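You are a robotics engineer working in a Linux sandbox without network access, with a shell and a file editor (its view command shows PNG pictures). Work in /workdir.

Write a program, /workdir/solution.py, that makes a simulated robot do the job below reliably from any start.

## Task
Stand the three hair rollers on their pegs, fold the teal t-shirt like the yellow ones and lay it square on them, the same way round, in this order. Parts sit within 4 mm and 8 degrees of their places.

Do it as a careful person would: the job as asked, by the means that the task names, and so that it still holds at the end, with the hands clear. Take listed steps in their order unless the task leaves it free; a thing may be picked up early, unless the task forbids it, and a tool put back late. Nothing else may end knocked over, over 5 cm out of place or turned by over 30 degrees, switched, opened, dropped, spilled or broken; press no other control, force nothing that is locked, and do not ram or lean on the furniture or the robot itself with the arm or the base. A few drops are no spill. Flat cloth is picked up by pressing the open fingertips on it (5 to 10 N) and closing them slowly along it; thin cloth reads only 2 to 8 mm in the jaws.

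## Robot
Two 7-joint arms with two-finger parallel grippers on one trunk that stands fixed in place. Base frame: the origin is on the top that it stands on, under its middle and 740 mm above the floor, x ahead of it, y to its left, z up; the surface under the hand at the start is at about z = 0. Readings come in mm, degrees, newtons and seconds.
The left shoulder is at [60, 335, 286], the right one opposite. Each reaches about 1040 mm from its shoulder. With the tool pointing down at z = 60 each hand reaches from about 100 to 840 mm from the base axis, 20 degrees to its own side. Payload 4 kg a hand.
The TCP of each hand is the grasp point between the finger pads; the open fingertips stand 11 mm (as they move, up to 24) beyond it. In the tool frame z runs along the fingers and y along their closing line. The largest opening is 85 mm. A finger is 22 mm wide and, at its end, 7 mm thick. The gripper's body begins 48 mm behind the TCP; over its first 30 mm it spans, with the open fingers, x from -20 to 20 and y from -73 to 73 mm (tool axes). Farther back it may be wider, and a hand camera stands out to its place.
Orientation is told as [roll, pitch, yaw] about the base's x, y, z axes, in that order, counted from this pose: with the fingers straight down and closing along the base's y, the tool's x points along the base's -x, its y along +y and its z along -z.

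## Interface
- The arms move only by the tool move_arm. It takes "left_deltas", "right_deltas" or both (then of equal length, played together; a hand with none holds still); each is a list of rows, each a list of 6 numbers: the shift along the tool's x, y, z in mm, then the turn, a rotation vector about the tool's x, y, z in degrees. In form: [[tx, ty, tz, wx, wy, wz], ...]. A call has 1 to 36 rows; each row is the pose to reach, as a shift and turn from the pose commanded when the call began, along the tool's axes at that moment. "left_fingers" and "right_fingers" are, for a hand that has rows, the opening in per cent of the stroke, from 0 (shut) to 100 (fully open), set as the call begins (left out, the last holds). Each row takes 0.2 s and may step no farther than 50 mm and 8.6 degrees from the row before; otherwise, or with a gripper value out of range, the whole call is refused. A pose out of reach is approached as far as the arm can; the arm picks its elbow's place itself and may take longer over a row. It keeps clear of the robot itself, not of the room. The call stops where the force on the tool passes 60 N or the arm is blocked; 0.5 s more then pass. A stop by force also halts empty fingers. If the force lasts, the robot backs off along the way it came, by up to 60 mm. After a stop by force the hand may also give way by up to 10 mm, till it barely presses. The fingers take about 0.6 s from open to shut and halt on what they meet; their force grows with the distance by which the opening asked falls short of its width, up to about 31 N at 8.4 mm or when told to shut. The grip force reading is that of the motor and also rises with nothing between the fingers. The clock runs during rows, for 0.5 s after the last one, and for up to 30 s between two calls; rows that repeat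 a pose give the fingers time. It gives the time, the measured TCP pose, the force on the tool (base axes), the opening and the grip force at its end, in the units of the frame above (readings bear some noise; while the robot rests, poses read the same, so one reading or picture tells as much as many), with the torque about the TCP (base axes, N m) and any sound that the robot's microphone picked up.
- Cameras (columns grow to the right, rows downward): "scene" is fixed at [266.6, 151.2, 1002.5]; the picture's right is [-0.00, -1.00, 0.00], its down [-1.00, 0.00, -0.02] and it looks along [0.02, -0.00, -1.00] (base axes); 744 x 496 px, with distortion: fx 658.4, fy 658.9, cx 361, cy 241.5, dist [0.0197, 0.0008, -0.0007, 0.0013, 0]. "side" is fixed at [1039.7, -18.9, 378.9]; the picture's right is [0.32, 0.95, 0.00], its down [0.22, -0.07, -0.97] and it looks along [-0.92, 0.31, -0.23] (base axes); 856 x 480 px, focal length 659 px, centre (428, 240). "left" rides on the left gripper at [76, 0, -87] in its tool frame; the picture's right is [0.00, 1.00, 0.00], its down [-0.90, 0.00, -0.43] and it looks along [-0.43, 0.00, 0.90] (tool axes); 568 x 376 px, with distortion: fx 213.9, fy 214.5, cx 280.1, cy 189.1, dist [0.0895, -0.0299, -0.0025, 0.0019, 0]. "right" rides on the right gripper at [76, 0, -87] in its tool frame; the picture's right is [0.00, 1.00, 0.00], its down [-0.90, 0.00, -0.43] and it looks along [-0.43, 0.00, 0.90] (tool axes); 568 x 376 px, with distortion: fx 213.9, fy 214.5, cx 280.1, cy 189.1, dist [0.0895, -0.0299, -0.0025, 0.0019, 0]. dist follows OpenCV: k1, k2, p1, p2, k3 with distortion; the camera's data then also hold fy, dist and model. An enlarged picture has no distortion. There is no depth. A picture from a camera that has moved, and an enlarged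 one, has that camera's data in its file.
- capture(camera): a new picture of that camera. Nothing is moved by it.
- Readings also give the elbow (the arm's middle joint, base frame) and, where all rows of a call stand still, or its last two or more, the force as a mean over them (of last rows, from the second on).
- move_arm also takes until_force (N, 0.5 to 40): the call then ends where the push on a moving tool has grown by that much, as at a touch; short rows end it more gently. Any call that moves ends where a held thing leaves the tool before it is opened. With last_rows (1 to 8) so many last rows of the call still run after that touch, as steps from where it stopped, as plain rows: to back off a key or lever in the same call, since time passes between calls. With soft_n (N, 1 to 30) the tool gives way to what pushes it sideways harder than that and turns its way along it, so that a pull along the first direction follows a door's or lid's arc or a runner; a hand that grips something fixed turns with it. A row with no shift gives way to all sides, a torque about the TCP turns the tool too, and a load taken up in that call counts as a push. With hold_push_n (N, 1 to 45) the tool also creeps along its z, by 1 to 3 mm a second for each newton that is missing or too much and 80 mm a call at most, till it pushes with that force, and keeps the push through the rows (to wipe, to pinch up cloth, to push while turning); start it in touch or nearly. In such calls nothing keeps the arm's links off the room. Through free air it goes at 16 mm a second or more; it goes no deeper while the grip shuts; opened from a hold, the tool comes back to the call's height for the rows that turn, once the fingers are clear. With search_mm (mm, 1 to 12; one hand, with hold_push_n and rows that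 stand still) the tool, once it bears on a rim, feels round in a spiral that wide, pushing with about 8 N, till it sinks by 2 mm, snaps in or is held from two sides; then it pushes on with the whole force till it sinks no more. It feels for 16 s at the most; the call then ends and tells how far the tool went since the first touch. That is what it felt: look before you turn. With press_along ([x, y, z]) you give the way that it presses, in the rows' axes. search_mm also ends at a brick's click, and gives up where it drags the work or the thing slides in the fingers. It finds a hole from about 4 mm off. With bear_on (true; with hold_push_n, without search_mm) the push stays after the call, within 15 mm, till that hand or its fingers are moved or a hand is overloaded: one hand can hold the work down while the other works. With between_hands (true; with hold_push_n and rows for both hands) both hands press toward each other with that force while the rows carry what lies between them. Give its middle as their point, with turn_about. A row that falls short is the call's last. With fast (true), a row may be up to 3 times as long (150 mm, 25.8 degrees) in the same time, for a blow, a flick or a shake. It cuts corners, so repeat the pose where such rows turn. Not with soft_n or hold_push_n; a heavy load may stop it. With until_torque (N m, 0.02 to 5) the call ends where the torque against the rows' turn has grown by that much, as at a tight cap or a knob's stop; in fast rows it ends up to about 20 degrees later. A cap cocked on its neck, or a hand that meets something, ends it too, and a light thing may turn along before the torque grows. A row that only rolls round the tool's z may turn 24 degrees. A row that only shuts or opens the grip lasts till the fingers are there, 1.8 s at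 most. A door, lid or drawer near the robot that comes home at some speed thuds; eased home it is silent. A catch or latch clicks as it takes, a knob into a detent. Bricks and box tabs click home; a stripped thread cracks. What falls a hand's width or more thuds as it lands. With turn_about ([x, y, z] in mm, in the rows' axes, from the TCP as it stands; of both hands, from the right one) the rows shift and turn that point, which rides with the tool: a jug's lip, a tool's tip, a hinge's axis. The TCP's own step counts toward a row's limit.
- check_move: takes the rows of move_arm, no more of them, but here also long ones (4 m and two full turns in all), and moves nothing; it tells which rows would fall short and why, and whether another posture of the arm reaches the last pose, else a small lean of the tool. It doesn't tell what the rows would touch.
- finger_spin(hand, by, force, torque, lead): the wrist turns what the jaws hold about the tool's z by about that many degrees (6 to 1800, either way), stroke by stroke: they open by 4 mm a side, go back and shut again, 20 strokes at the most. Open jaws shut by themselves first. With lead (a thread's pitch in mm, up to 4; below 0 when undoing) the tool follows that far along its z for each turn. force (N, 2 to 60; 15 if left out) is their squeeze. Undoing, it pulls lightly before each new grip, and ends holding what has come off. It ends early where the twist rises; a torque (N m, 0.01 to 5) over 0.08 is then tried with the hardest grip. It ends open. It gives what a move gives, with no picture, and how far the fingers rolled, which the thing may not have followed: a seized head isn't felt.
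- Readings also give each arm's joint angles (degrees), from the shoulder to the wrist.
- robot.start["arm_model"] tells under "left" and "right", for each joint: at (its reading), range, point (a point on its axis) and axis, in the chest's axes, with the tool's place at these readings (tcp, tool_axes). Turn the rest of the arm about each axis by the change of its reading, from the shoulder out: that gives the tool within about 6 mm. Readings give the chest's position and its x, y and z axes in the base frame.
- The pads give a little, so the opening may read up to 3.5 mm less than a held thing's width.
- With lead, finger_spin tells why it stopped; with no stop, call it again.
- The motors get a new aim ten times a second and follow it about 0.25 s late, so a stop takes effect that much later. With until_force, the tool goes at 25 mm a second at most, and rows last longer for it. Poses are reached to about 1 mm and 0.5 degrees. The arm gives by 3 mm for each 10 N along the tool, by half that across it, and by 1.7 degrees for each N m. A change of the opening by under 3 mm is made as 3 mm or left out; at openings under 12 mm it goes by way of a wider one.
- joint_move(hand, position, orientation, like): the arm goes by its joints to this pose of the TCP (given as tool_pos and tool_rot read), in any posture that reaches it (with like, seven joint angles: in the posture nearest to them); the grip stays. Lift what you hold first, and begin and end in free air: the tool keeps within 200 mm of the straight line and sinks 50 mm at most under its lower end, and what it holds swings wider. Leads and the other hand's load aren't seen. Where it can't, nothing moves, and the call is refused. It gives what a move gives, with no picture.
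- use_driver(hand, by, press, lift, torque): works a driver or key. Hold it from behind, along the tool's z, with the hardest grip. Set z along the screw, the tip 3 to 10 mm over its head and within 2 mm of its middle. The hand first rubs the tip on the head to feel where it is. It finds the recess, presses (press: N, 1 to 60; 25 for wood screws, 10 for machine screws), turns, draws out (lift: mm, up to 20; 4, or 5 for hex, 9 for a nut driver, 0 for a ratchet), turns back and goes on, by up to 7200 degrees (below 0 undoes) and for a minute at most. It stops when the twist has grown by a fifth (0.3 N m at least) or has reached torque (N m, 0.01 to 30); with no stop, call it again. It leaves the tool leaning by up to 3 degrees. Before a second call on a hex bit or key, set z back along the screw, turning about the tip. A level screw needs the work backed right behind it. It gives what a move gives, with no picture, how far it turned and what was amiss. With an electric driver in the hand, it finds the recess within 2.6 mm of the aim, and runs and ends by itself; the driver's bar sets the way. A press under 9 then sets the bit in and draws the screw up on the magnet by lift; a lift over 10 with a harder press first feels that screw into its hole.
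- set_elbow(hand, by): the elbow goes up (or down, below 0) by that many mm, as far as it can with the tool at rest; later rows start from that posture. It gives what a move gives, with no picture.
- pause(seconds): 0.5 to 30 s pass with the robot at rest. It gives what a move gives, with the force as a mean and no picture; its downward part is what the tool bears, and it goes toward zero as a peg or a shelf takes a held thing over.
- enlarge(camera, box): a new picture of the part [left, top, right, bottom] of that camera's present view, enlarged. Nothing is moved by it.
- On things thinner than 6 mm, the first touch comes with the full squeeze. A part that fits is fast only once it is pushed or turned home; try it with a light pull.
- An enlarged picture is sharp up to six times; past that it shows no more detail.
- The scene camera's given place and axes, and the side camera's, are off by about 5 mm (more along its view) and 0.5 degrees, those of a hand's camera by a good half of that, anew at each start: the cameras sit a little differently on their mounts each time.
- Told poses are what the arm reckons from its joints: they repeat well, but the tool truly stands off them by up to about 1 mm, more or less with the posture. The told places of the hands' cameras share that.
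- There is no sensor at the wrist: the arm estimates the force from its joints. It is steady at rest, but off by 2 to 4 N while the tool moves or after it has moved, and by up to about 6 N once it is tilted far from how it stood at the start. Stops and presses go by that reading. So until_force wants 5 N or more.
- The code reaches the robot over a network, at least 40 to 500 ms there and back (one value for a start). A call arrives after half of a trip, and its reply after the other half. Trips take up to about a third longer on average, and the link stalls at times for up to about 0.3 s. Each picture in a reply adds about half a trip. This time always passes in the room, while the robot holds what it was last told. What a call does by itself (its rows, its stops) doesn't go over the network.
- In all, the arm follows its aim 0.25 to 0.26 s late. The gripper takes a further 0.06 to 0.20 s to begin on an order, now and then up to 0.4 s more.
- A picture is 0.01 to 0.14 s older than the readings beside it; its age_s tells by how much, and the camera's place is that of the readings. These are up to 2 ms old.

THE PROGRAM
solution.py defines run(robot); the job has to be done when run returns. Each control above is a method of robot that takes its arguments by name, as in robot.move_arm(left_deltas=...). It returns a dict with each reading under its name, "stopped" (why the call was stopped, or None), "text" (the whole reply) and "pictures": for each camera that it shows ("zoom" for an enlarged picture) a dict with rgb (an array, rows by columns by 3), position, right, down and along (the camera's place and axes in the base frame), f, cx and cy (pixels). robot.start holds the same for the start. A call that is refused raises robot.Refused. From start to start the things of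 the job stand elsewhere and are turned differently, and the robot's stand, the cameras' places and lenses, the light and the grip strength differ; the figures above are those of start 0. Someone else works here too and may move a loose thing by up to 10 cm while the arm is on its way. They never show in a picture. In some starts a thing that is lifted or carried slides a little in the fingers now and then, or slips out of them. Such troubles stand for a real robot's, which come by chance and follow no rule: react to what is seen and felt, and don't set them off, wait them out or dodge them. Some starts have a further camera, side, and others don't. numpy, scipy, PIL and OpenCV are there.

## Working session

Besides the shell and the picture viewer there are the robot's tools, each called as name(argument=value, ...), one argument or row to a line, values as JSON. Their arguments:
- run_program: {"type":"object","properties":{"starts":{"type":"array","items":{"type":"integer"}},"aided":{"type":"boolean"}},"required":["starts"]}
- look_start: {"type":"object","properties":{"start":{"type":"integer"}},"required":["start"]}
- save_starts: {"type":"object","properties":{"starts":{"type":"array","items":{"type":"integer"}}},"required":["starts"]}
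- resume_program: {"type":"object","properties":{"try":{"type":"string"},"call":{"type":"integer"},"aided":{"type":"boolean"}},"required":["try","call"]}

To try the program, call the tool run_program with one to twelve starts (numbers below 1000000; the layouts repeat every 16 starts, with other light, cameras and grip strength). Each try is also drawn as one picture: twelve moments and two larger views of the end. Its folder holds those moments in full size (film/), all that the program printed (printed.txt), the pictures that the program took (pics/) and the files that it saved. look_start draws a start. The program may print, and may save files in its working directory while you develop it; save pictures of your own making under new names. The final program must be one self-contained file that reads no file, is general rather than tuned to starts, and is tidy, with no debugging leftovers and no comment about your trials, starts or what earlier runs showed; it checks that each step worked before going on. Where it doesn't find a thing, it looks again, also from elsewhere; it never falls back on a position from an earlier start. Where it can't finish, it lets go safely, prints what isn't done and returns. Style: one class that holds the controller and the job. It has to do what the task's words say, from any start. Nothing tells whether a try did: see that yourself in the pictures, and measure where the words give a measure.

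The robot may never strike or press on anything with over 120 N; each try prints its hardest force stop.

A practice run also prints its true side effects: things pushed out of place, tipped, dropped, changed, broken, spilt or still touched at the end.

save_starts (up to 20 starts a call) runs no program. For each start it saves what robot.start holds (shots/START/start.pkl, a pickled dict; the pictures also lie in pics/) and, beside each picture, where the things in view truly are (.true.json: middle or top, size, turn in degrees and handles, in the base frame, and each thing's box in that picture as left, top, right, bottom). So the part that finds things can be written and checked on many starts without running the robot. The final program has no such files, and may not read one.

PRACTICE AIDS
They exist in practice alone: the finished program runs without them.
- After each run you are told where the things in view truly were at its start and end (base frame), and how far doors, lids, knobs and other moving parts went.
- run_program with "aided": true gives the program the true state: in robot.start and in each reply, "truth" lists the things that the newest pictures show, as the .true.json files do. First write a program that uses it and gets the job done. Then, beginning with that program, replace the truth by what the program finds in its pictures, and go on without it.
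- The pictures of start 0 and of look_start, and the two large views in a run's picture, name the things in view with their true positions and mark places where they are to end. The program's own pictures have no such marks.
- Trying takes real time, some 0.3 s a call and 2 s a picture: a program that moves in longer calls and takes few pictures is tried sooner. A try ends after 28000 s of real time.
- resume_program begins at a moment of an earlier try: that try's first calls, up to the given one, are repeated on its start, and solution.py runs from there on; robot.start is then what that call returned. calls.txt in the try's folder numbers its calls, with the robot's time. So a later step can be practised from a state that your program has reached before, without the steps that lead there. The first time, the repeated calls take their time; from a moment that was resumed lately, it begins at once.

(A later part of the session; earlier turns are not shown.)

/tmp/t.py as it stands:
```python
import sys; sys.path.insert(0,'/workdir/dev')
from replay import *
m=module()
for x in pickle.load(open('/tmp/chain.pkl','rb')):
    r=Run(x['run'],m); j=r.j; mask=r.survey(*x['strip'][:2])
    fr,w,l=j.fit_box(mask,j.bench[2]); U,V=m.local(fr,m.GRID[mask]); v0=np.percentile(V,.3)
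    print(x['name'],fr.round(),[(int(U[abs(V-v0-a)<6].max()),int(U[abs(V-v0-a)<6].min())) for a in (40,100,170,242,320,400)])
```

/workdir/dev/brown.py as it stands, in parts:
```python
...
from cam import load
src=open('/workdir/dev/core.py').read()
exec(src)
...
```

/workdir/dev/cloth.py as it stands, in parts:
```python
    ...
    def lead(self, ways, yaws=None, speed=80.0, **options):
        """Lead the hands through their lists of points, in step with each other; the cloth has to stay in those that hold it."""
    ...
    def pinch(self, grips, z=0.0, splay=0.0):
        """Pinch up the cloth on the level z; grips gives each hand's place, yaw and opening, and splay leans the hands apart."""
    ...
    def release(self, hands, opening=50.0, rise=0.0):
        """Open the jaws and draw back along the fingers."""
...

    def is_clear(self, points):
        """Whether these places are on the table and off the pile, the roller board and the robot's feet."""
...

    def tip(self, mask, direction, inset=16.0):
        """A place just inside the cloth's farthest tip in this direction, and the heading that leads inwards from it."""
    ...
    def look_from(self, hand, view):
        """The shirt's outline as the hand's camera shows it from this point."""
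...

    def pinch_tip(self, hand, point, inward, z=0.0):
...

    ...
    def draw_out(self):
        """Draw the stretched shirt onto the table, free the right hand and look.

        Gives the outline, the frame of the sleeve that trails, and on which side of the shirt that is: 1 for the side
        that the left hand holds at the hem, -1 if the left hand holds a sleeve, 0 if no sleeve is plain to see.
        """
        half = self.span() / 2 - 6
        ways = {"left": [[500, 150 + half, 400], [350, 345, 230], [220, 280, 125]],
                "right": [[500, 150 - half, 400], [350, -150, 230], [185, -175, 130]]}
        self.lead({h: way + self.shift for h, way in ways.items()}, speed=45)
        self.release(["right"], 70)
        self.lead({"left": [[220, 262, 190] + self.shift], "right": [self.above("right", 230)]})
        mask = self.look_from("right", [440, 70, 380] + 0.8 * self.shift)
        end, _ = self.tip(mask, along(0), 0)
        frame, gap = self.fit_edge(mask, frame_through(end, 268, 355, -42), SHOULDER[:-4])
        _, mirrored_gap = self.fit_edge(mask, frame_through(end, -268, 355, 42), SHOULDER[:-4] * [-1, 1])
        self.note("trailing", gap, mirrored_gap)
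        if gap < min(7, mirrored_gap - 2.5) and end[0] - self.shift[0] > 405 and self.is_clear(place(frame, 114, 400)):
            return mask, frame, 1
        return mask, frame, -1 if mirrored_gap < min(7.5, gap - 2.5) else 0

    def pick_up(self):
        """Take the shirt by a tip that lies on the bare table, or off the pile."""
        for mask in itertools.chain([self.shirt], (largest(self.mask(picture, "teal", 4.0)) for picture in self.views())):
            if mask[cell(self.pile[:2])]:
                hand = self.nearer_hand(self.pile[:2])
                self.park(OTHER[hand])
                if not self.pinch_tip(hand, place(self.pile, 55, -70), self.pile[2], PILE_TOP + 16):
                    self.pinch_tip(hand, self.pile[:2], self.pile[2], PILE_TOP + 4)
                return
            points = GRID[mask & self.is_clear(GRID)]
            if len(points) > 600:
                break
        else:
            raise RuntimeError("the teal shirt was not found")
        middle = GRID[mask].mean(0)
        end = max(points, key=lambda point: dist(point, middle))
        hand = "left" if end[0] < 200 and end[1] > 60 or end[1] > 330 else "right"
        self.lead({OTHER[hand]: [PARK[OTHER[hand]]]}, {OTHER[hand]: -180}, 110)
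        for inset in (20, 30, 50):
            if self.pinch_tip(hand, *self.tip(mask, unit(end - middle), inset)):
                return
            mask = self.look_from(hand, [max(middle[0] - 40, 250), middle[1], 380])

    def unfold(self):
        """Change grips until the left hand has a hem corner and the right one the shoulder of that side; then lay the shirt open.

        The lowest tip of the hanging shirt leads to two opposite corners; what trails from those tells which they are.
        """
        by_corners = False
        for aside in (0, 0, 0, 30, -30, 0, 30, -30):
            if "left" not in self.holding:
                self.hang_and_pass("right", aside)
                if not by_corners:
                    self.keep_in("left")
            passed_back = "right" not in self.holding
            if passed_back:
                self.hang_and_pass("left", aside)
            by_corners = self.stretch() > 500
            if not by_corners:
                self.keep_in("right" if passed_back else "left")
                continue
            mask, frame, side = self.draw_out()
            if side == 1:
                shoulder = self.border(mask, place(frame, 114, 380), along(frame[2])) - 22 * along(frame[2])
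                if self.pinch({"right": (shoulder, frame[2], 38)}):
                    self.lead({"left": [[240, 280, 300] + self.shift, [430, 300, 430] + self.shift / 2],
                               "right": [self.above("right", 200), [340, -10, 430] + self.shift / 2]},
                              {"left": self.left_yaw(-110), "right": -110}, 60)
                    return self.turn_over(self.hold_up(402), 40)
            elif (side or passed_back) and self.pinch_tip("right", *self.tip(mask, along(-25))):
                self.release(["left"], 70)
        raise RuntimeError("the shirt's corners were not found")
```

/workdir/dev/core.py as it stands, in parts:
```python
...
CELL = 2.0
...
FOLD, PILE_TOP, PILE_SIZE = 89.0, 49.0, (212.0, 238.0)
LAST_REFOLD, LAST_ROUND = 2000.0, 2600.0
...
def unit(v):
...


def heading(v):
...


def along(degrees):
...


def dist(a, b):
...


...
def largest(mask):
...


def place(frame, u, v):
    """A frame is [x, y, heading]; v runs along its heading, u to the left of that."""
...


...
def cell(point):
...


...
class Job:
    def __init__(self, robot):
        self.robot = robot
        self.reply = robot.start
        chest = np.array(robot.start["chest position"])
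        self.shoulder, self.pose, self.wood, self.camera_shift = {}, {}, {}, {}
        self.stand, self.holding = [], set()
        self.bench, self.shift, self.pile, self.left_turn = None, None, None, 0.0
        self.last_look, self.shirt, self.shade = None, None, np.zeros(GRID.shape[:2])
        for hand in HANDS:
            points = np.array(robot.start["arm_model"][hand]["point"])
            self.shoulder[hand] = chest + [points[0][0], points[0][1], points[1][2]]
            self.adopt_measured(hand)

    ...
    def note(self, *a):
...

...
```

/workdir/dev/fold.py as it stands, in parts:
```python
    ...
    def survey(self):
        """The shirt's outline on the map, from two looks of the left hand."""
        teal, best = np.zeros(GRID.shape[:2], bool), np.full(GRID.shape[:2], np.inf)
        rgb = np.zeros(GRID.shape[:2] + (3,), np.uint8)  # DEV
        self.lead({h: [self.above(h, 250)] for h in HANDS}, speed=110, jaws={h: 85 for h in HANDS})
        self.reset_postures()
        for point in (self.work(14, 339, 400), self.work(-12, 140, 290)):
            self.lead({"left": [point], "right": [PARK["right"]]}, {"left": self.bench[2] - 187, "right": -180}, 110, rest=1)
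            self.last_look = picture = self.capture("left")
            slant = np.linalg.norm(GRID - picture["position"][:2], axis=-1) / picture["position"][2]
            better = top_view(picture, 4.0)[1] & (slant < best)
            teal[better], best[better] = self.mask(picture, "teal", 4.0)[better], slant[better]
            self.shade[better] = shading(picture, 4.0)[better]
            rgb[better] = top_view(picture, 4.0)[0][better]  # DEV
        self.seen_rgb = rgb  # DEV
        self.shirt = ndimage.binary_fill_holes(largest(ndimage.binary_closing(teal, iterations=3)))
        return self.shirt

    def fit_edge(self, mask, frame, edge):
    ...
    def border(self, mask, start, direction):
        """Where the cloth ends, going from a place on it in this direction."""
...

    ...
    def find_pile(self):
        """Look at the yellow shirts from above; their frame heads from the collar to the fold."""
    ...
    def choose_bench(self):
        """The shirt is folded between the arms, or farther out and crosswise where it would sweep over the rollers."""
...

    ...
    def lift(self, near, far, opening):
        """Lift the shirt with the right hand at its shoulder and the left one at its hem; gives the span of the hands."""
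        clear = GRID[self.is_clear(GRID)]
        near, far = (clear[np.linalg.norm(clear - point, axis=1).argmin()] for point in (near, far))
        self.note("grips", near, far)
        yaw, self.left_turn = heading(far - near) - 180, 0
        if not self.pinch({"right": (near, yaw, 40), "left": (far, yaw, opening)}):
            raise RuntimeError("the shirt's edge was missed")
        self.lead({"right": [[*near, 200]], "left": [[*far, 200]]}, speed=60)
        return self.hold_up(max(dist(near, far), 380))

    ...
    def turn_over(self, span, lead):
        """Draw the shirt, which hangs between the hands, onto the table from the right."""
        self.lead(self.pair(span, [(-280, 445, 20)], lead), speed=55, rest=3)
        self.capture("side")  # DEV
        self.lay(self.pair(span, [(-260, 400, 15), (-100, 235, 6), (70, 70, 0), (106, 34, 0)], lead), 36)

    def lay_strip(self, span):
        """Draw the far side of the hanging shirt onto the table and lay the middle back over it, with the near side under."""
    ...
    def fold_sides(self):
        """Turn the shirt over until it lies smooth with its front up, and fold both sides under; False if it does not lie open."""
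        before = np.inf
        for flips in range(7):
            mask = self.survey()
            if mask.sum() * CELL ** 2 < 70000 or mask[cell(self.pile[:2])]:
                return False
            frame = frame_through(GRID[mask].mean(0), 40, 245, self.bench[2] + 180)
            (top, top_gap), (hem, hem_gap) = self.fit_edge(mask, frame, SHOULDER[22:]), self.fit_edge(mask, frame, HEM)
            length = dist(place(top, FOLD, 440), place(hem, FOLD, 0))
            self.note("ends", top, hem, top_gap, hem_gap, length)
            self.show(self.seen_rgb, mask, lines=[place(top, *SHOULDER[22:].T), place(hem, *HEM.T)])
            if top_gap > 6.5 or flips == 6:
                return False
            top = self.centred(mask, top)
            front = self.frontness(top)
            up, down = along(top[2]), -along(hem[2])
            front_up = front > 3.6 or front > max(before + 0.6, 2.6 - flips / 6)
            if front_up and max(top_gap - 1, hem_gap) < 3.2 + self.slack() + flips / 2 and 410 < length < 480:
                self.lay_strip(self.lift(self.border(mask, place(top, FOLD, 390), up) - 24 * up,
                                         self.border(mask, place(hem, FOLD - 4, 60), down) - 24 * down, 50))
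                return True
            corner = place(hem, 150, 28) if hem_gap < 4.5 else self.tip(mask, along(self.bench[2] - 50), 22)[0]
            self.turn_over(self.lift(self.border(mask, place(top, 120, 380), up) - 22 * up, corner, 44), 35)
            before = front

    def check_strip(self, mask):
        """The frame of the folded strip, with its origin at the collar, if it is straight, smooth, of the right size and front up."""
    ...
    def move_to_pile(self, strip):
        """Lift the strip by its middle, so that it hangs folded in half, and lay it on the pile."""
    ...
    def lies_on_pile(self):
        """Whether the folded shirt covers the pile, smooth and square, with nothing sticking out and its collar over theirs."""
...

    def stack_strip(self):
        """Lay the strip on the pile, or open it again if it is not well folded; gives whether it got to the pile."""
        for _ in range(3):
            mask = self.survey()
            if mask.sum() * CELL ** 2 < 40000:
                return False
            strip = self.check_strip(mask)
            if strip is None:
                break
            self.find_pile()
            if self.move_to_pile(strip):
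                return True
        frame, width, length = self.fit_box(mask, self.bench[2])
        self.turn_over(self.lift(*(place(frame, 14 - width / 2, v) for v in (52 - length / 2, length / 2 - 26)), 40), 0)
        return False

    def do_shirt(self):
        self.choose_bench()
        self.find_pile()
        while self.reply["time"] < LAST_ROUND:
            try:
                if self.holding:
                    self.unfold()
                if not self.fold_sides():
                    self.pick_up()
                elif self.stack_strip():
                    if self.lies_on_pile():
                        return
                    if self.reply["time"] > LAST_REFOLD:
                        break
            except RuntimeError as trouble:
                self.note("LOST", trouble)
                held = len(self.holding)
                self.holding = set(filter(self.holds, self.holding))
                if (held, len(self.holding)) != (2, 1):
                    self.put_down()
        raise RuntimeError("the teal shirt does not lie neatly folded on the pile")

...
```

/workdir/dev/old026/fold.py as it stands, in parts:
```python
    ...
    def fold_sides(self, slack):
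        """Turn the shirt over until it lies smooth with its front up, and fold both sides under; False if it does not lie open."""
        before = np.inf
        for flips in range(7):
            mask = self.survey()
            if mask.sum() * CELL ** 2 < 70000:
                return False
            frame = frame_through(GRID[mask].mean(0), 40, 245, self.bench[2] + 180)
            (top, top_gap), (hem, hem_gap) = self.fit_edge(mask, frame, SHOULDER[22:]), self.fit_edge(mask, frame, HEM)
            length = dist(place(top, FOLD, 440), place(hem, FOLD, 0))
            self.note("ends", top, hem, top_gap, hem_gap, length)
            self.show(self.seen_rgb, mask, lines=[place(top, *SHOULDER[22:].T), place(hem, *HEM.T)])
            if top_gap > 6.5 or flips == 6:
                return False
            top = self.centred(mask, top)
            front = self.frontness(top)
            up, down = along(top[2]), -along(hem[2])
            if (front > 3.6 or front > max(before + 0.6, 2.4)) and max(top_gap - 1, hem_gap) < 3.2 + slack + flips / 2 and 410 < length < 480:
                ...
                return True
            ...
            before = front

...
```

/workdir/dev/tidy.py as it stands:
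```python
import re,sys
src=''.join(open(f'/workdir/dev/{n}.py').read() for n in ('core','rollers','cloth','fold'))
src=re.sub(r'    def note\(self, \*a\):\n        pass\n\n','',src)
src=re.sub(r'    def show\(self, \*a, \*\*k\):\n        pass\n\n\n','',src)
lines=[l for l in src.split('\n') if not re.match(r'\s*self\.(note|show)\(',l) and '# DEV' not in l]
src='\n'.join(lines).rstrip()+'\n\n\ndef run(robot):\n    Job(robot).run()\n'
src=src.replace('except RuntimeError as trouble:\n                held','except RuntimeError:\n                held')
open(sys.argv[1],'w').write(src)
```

View /tmp/a.png

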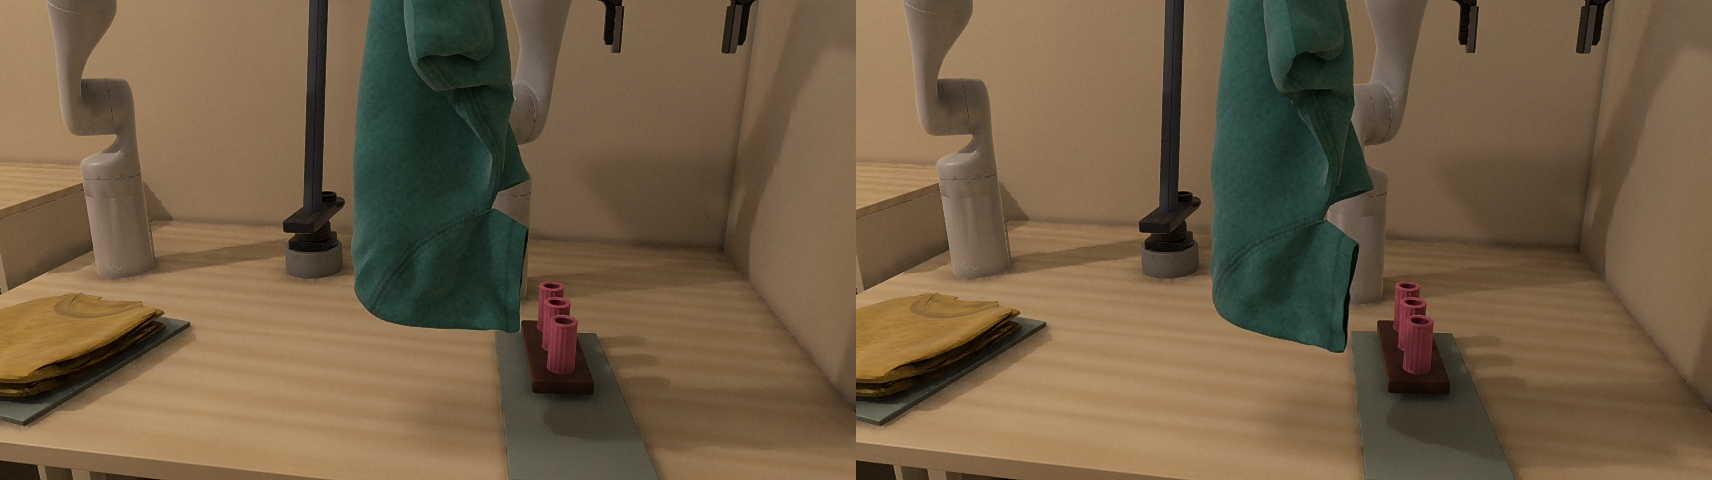

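```bash
cd /workdir && cat runs/*/log.txt | grep -E "^LOST" | cut -c1-60 | sort | uniq -c | sort -rn; python3 - <<'E'
import re
p='/workdir/dev/fold.py'; s=open(p).read()
def rep(a,b):
    global s
    assert s.count(a)==1,(s.count(a),a); s=s.replace(a,b)
rep('''        self.shirt = ndimage.binary_fill_holes(largest(ndimage.binary_closing(teal, iterations=3)))
        return self.shirt
''','''        return ndimage.binary_fill_holes(largest(ndimage.binary_closing(teal, iterations=3)))
''')
rep('''        """Lift the shirt with the right hand at its shoulder and the left one at its hem; gives the span of the hands."""
''','''        """Lift the shirt with the right hand at its shoulder and the left one at its hem; gives the hands' span, or 0 at a miss."""
''')
rep('''        yaw, self.left_turn = heading(far - near) - 180, 0
        if not self.pinch({"right": (near, yaw, 40), "left": (far, yaw, opening)}):
            raise RuntimeError("the shirt's edge was missed")
''','''        if dist(near, far) < 300:
            raise RuntimeError("the shirt's hem was not found")
        yaw, self.left_turn = heading(far - near) - 180, 0
        if not self.pinch({"right": (near, yaw, 40), "left": (far, yaw, opening)}):
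            return 0
''')
rep('''(106, 34, 0)], lead), 36)''','''(106, 34, 0)], lead), 60)''')
rep('''        for flips in range(7):
            mask = self.survey()
            if mask.sum() * CELL ** 2 < 70000 or mask[cell(self.pile[:2])]:
''','''        for flips in range(5):
            mask = self.survey()
            if mask.sum() * CELL ** 2 < 70000:
''')
rep('''            if top_gap > 6.5 or flips == 6:
                return False
''','''            if top_gap > 6.5:
                break
''')
rep('''            if mask.sum() * CELL ** 2 < 70000:
                return False
''','''            if mask.sum() * CELL ** 2 < 70000:
                break
''')
rep('''                self.lay_strip(self.lift(self.border(mask, place(top, FOLD, 390), up) - 24 * up,
                                         self.border(mask, place(hem, FOLD - 4, 60), down) - 24 * down, 50))
                return True
            corner = place(hem, 150, 28) if hem_gap < 4.5 else self.tip(mask, along(self.bench[2] - 50), 22)[0]
            self.turn_over(self.lift(self.border(mask, place(top, 120, 380), up) - 22 * up, corner, 44), 35)
            before = front
''','''                span = self.lift(self.border(mask, place(top, FOLD, 390), up) - 24 * up,
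                                 self.border(mask, place(hem, FOLD - 4, 60), down) - 24 * down, 50)
                if span:
                    self.lay_strip(span)
                    return True
            elif flips < 4:
                corner = place(hem, 150, 28) if hem_gap < 4.5 else self.tip(mask, along(self.bench[2] - 50), 22)[0]
                span = self.lift(self.border(mask, place(top, 120, 380), up) - 22 * up, corner, 44)
                if span:
                    self.turn_over(span, 35)
                    before = front
        return False
''')
a=s.index('    def stack_strip(self):'); b=s.index('            except RuntimeError as trouble:\n                self.note("LOST"')
s=s[:a]+'''    def stack_strip(self):
        """Lay the strip on the pile if it is well folded; gives whether it got there."""
        for _ in range(3):
            mask = self.survey()
            strip = self.check_strip(mask) if mask.sum() * CELL ** 2 > 40000 else None
            if strip is None:
                break
            self.find_pile()
            if self.move_to_pile(strip):
                return True
        return False

    def do_shirt(self):
        """Unfold, fold and stack the shirt; after a step that did not work, begin again with what the hands still hold."""
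        self.choose_bench()
        self.find_pile()
        while self.reply["time"] < LAST_ROUND:
            try:
                if not self.holding and not self.pick_up():
                    continue
                self.unfold()
                if self.fold_sides() and self.stack_strip():
                    if self.lies_on_pile():
                        return
                    if self.reply["time"] > LAST_REFOLD:
                        break
'''+s[b:]
open(p,'w').write(s)

p='/workdir/dev/cloth.py'; s=open(p).read()
rep('''        if gap < min(7, mirrored_gap - 2.5) and end[0] - self.shift[0] > 405 and self.is_clear(place(frame, 114, 400)):
''','''        trails = end[0] - self.shift[0] > 400 and frame[2] > -50
        if trails and gap < min(7, mirrored_gap - 2.5) and self.is_clear(place(frame, 114, 400)):
''')
rep('''        self.note("trailing", gap, mirrored_gap)''','''        self.note("trailing", gap, mirrored_gap, frame[2], end)''')
rep('''        """Take the shirt by a tip that lies on the bare table, or off the pile."""
        for mask in itertools.chain([self.shirt], (''','''        """Take the shirt by a tip that lies on the bare table, or off the pile; gives whether a hand has it."""
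        for mask in itertools.chain([self.survey()], (''')
rep('''                if not self.pinch_tip(hand, place(self.pile, 55, -70), self.pile[2], PILE_TOP + 16):
                    self.pinch_tip(hand, self.pile[:2], self.pile[2], PILE_TOP + 4)
                return
''','''                return (self.pinch_tip(hand, place(self.pile, 55, -70), self.pile[2], PILE_TOP + 16)
                        or self.pinch_tip(hand, self.pile[:2], self.pile[2], PILE_TOP + 4))
''')
rep('''            if self.pinch_tip(hand, *self.tip(mask, unit(end - middle), inset)):
                return
            mask = self.look_from(hand, [max(middle[0] - 40, 250), middle[1], 380])
''','''            if self.pinch_tip(hand, *self.tip(mask, unit(end - middle), inset)):
                return True
            mask = self.look_from(hand, [max(middle[0] - 40, 250), middle[1], 380])
        return False
''')
rep('''                self.release(["left"], 70)
        raise RuntimeError("the shirt's corners were not found")''','''                self.release(["left"], 70)
                self.lead({"right": [[300, 70, 200] + self.shift], "left": [[300, 380, 330] + self.shift]})  # clear of the pile's edge
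        raise RuntimeError("the shirt's corners were not found")''')
open(p,'w').write(s)
p='/workdir/dev/core.py'; s=open(p).read()
rep('''self.last_look, self.shirt, self.shade = None, None, np.zeros''','''self.last_look, self.shade = None, np.zeros''')
open(p,'w').write(s)
E
grep -n "self.shirt" dev/{core,rollers,cloth,fold}.py; python3 dev/tidy.py /tmp/t.py; awk 'length>135' /tmp/t.py; python3 -m pyflakes /tmp/t.py 2>&1 | head
```

```text
     25 LOST the hands did not get to the shirt
     13 LOST the shirt slipped out
     12 LOST the shirt is not in view
      4 LOST the shirt hangs in a bunch
      2 LOST the tip of the shirt was missed
      2 LOST the shirt's edge was missed
      2 LOST the shirt's corners were not found
      1 LOST the hands did not get down to the table
python3.13: No module named pyflakes
```

```bash
cd /workdir && grep -c "LOST the hands did not get to the shirt" runs/*/log.txt | grep -v ":0"; for f in $(grep -l "LOST the hands did not get to the shirt" runs/*/log.txt | grep -v start58); do echo $f; grep -B2 -m2 "LOST the hands did not get to the shirt" $f | cut -c1-260; done; grep -c "LOST the shirt is not in view" runs/*/log.txt | grep -v ":0"
```

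```text
runs/026_start72/log.txt:1
runs/026_start88/log.txt:1
runs/027_start120/log.txt:2
runs/028_start94/log.txt:1
runs/052_start58/log.txt:20
runs/026_start72/log.txt
view 3 
#77 move n=5 t=144.3 dt=2.3 real=32 L 508,-102,145 F-0,2,0 w38.4 E237,35 J-124,-54,-144,57,-29,77,29  left hand out of reach, approached as far as the arm can: row 4 (row 4: the arm would meet the other arm; short by 23.0 mm and 3.0 degrees) hardest press of b
LOST the hands did not get to the shirt
runs/026_start88/log.txt
view 3 
#80 move n=5 t=143.5 dt=2.1 real=30 L 508,-119,140 F-2,1,-1 w37.7 E397,173 J26,63,-56,53,48,83,-7  left hand out of reach, approached as far as the arm can: row 4 (row 4: the arm would meet the other arm; short by 12.0 mm and 2.0 degrees) hardest press of base
LOST the hands did not get to the shirt
runs/027_start120/log.txt
grips [474.0, -42.0] [456.0, 360.0]
#201 move n=7 t=402.7 dt=1.9 real=2 L 419,84,270 F1,0,-1 w50.3 E207,290 J18,22,-24,89,10,72,-128 R 373,-276,358 F-0,-1,0 w40.3 E147,-431 J-45,19,-75,89,16,93,-21 stopped in row 2 (right hand): the arm was blocked (upper arm on something outside); the commanded
LOST the hands did not get to the shirt
--
grips [474.0, -42.0] [456.0, 360.0]
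#208 move n=7 t=410.6 dt=2.7 real=4 L 418,83,270 F0,0,0 w50.3 E205,292 J17,21,-25,90,10,71,-128 R 375,-266,350 F-0,0,-2 w40.3 E147,-420 J-42,18,-70,90,14,91,-18 stopped in row 3 (right hand): the arm was blocked; the commanded pose is now the measured one hard
LOST the hands did not get to the shirt
runs/028_start94/log.txt
trailing 7.02 12.06
#91 move n=7 t=157.2 dt=3.4 real=46 R 341,-165,74 F0,-1,5 w41.6 E366,-427 J-16,51,-72,126,63,55,32 stopped in row 7 (right hand): the force on the tool passed its limit at 60 N (the readings are from after the stops so far: 1, the hardest at 60 N
LOST the hands did not get to the shirt
runs/022_start22/log.txt:1
runs/027_start136/log.txt:1
runs/028_start152/log.txt:3
runs/028_start168/log.txt:1
runs/031_start184/log.txt:1
runs/031_start200/log.txt:2
runs/031_start201/log.txt:1
runs/052_start3/log.txt:2
```

```bash
cd /workdir && python3 dev/tidy.py /workdir/solution.py && python3 -m py_compile solution.py && cp solution.py dev/sol056.py && awk '/def lift/,/def lay\(/' solution.py && awk '/def fold_sides/,/def check_strip/' solution.py && awk '/def pick_up/,/def work/' solution.py && awk '/def stack_strip/,0' solution.py
```

```text
    def lift(self, near, far, opening):
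        """Lift the shirt with the right hand at its shoulder and the left one at its hem; gives the hands' span, or 0 at a miss."""
        clear = GRID[self.is_clear(GRID)]
        near, far = (clear[np.linalg.norm(clear - point, axis=1).argmin()] for point in (near, far))
        if dist(near, far) < 300:
            raise RuntimeError("the shirt's hem was not found")
        yaw, self.left_turn = heading(far - near) - 180, 0
        if not self.pinch({"right": (near, yaw, 40), "left": (far, yaw, opening)}):
            return 0
        self.lead({"right": [[*near, 200]], "left": [[*far, 200]]}, speed=60)
        return self.hold_up(max(dist(near, far), 380))

    def lay(self, ways, speed):
    def fold_sides(self):
        """Turn the shirt over until it lies smooth with its front up, and fold both sides under; False if it does not lie open."""
        before = np.inf
        for flips in range(5):
            mask = self.survey()
            if mask.sum() * CELL ** 2 < 70000:
                break
            frame = frame_through(GRID[mask].mean(0), 40, 245, self.bench[2] + 180)
            (top, top_gap), (hem, hem_gap) = self.fit_edge(mask, frame, SHOULDER[22:]), self.fit_edge(mask, frame, HEM)
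            length = dist(place(top, FOLD, 440), place(hem, FOLD, 0))
            if top_gap > 6.5:
                break
            top = self.centred(mask, top)
            front = self.frontness(top)
            up, down = along(top[2]), -along(hem[2])
            front_up = front > 3.6 or front > max(before + 0.6, 2.6 - flips / 6)
            if front_up and max(top_gap - 1, hem_gap) < 3.2 + self.slack() + flips / 2 and 410 < length < 480:
                span = self.lift(self.border(mask, place(top, FOLD, 390), up) - 24 * up,
                                 self.border(mask, place(hem, FOLD - 4, 60), down) - 24 * down, 50)
                if span:
                    self.lay_strip(span)
                    return True
            elif flips < 4:
                corner = place(hem, 150, 28) if hem_gap < 4.5 else self.tip(mask, along(self.bench[2] - 50), 22)[0]
                span = self.lift(self.border(mask, place(top, 120, 380), up) - 22 * up, corner, 44)
                if span:
                    self.turn_over(span, 35)
                    before = front
        return False

    def check_strip(self, mask):
    def pick_up(self):
        """Take the shirt by a tip that lies on the bare table, or off the pile; gives whether a hand has it."""
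        for mask in itertools.chain([self.survey()], (largest(self.mask(picture, "teal", 4.0)) for picture in self.views())):
            if mask[cell(self.pile[:2])]:
                hand = self.nearer_hand(self.pile[:2])
                self.park(OTHER[hand])
                return (self.pinch_tip(hand, place(self.pile, 55, -70), self.pile[2], PILE_TOP + 16)
                        or self.pinch_tip(hand, self.pile[:2], self.pile[2], PILE_TOP + 4))
            points = GRID[mask & self.is_clear(GRID)]
            if len(points) > 600:
                break
        else:
            raise RuntimeError("the teal shirt was not found")
        middle = GRID[mask].mean(0)
        end = max(points, key=lambda point: dist(point, middle))
        hand = "left" if end[0] < 200 and end[1] > 60 or end[1] > 330 else "right"
        self.lead({OTHER[hand]: [PARK[OTHER[hand]]]}, {OTHER[hand]: -180}, 110)
        for inset in (20, 30, 50):
            if self.pinch_tip(hand, *self.tip(mask, unit(end - middle), inset)):
                return True
            mask = self.look_from(hand, [max(middle[0] - 40, 250), middle[1], 380])
        return False

    def unfold(self):
        """Change grips until the left hand has a hem corner and the right one the shoulder of that side; then lay the shirt open.

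        The lowest tip of the hanging shirt leads to two opposite corners; what trails from those tells which they are.
        """
        by_corners = False
        for aside in (0, 0, 0, 30, -30, 0, 30, -30):
            if "left" not in self.holding:
                self.hang_and_pass("right", aside)
                if not by_corners:
                    self.keep_in("left")
            passed_back = "right" not in self.holding
            if passed_back:
                self.hang_and_pass("left", aside)
            by_corners = self.stretch() > 500
            if not by_corners:
                self.keep_in("right" if passed_back else "left")
                continue
            mask, frame, side = self.draw_out()
            if side == 1:
                shoulder = self.border(mask, place(frame, 114, 380), along(frame[2])) - 22 * along(frame[2])
                if self.pinch({"right": (shoulder, frame[2], 38)}):
                    self.lead({"left": [[240, 280, 300] + self.shift, [430, 300, 430] + self.shift / 2],
                               "right": [self.above("right", 200), [340, -10, 430] + self.shift / 2]},
                              {"left": self.left_yaw(-110), "right": -110}, 60)
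                    return self.turn_over(self.hold_up(402), 40)
            elif (side or passed_back) and self.pinch_tip("right", *self.tip(mask, along(-25))):
                self.release(["left"], 70)
                self.lead({"right": [[300, 70, 200] + self.shift], "left": [[300, 380, 330] + self.shift]})  # clear of the pile's edge
        raise RuntimeError("the shirt's corners were not found")

    # ---- cloth: seeing it on the table

    def work(self, u, v, z):
    def stack_strip(self):
        """Lay the strip on the pile if it is well folded; gives whether it got there."""
        for _ in range(3):
            mask = self.survey()
            strip = self.check_strip(mask) if mask.sum() * CELL ** 2 > 40000 else None
            if strip is None:
                break
            self.find_pile()
            if self.move_to_pile(strip):
                return True
        return False

    def do_shirt(self):
        """Unfold, fold and stack the shirt; after a step that did not work, begin again with what the hands still hold."""
        self.choose_bench()
        self.find_pile()
        while self.reply["time"] < LAST_ROUND:
            try:
                if not self.holding and not self.pick_up():
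                    continue
                self.unfold()
                if self.fold_sides() and self.stack_strip():
                    if self.lies_on_pile():
                        return
                    if self.reply["time"] > LAST_REFOLD:
                        break
            except RuntimeError:
                held = len(self.holding)
                self.holding = set(filter(self.holds, self.holding))
                if (held, len(self.holding)) != (2, 1):
                    self.put_down()
        raise RuntimeError("the teal shirt does not lie neatly folded on the pile")

    # ---- the job

    def run(self):
        left_to_do = ["stand the hair rollers on their pegs", "fold the teal shirt onto the yellow ones"]
        try:
            self.reset_postures()
            self.do_rollers()
            left_to_do.pop(0)
            self.do_shirt()
            left_to_do = ["keep the hair rollers on their pegs"]
            self.do_rollers()
        except (RuntimeError, self.robot.Refused) as trouble:
            print(f"Not done: {'; '.join(left_to_do)} ({trouble})")
            self.put_down()
        for hand in HANDS:
            self.park(hand)


def run(robot):
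    Job(robot).run()
```

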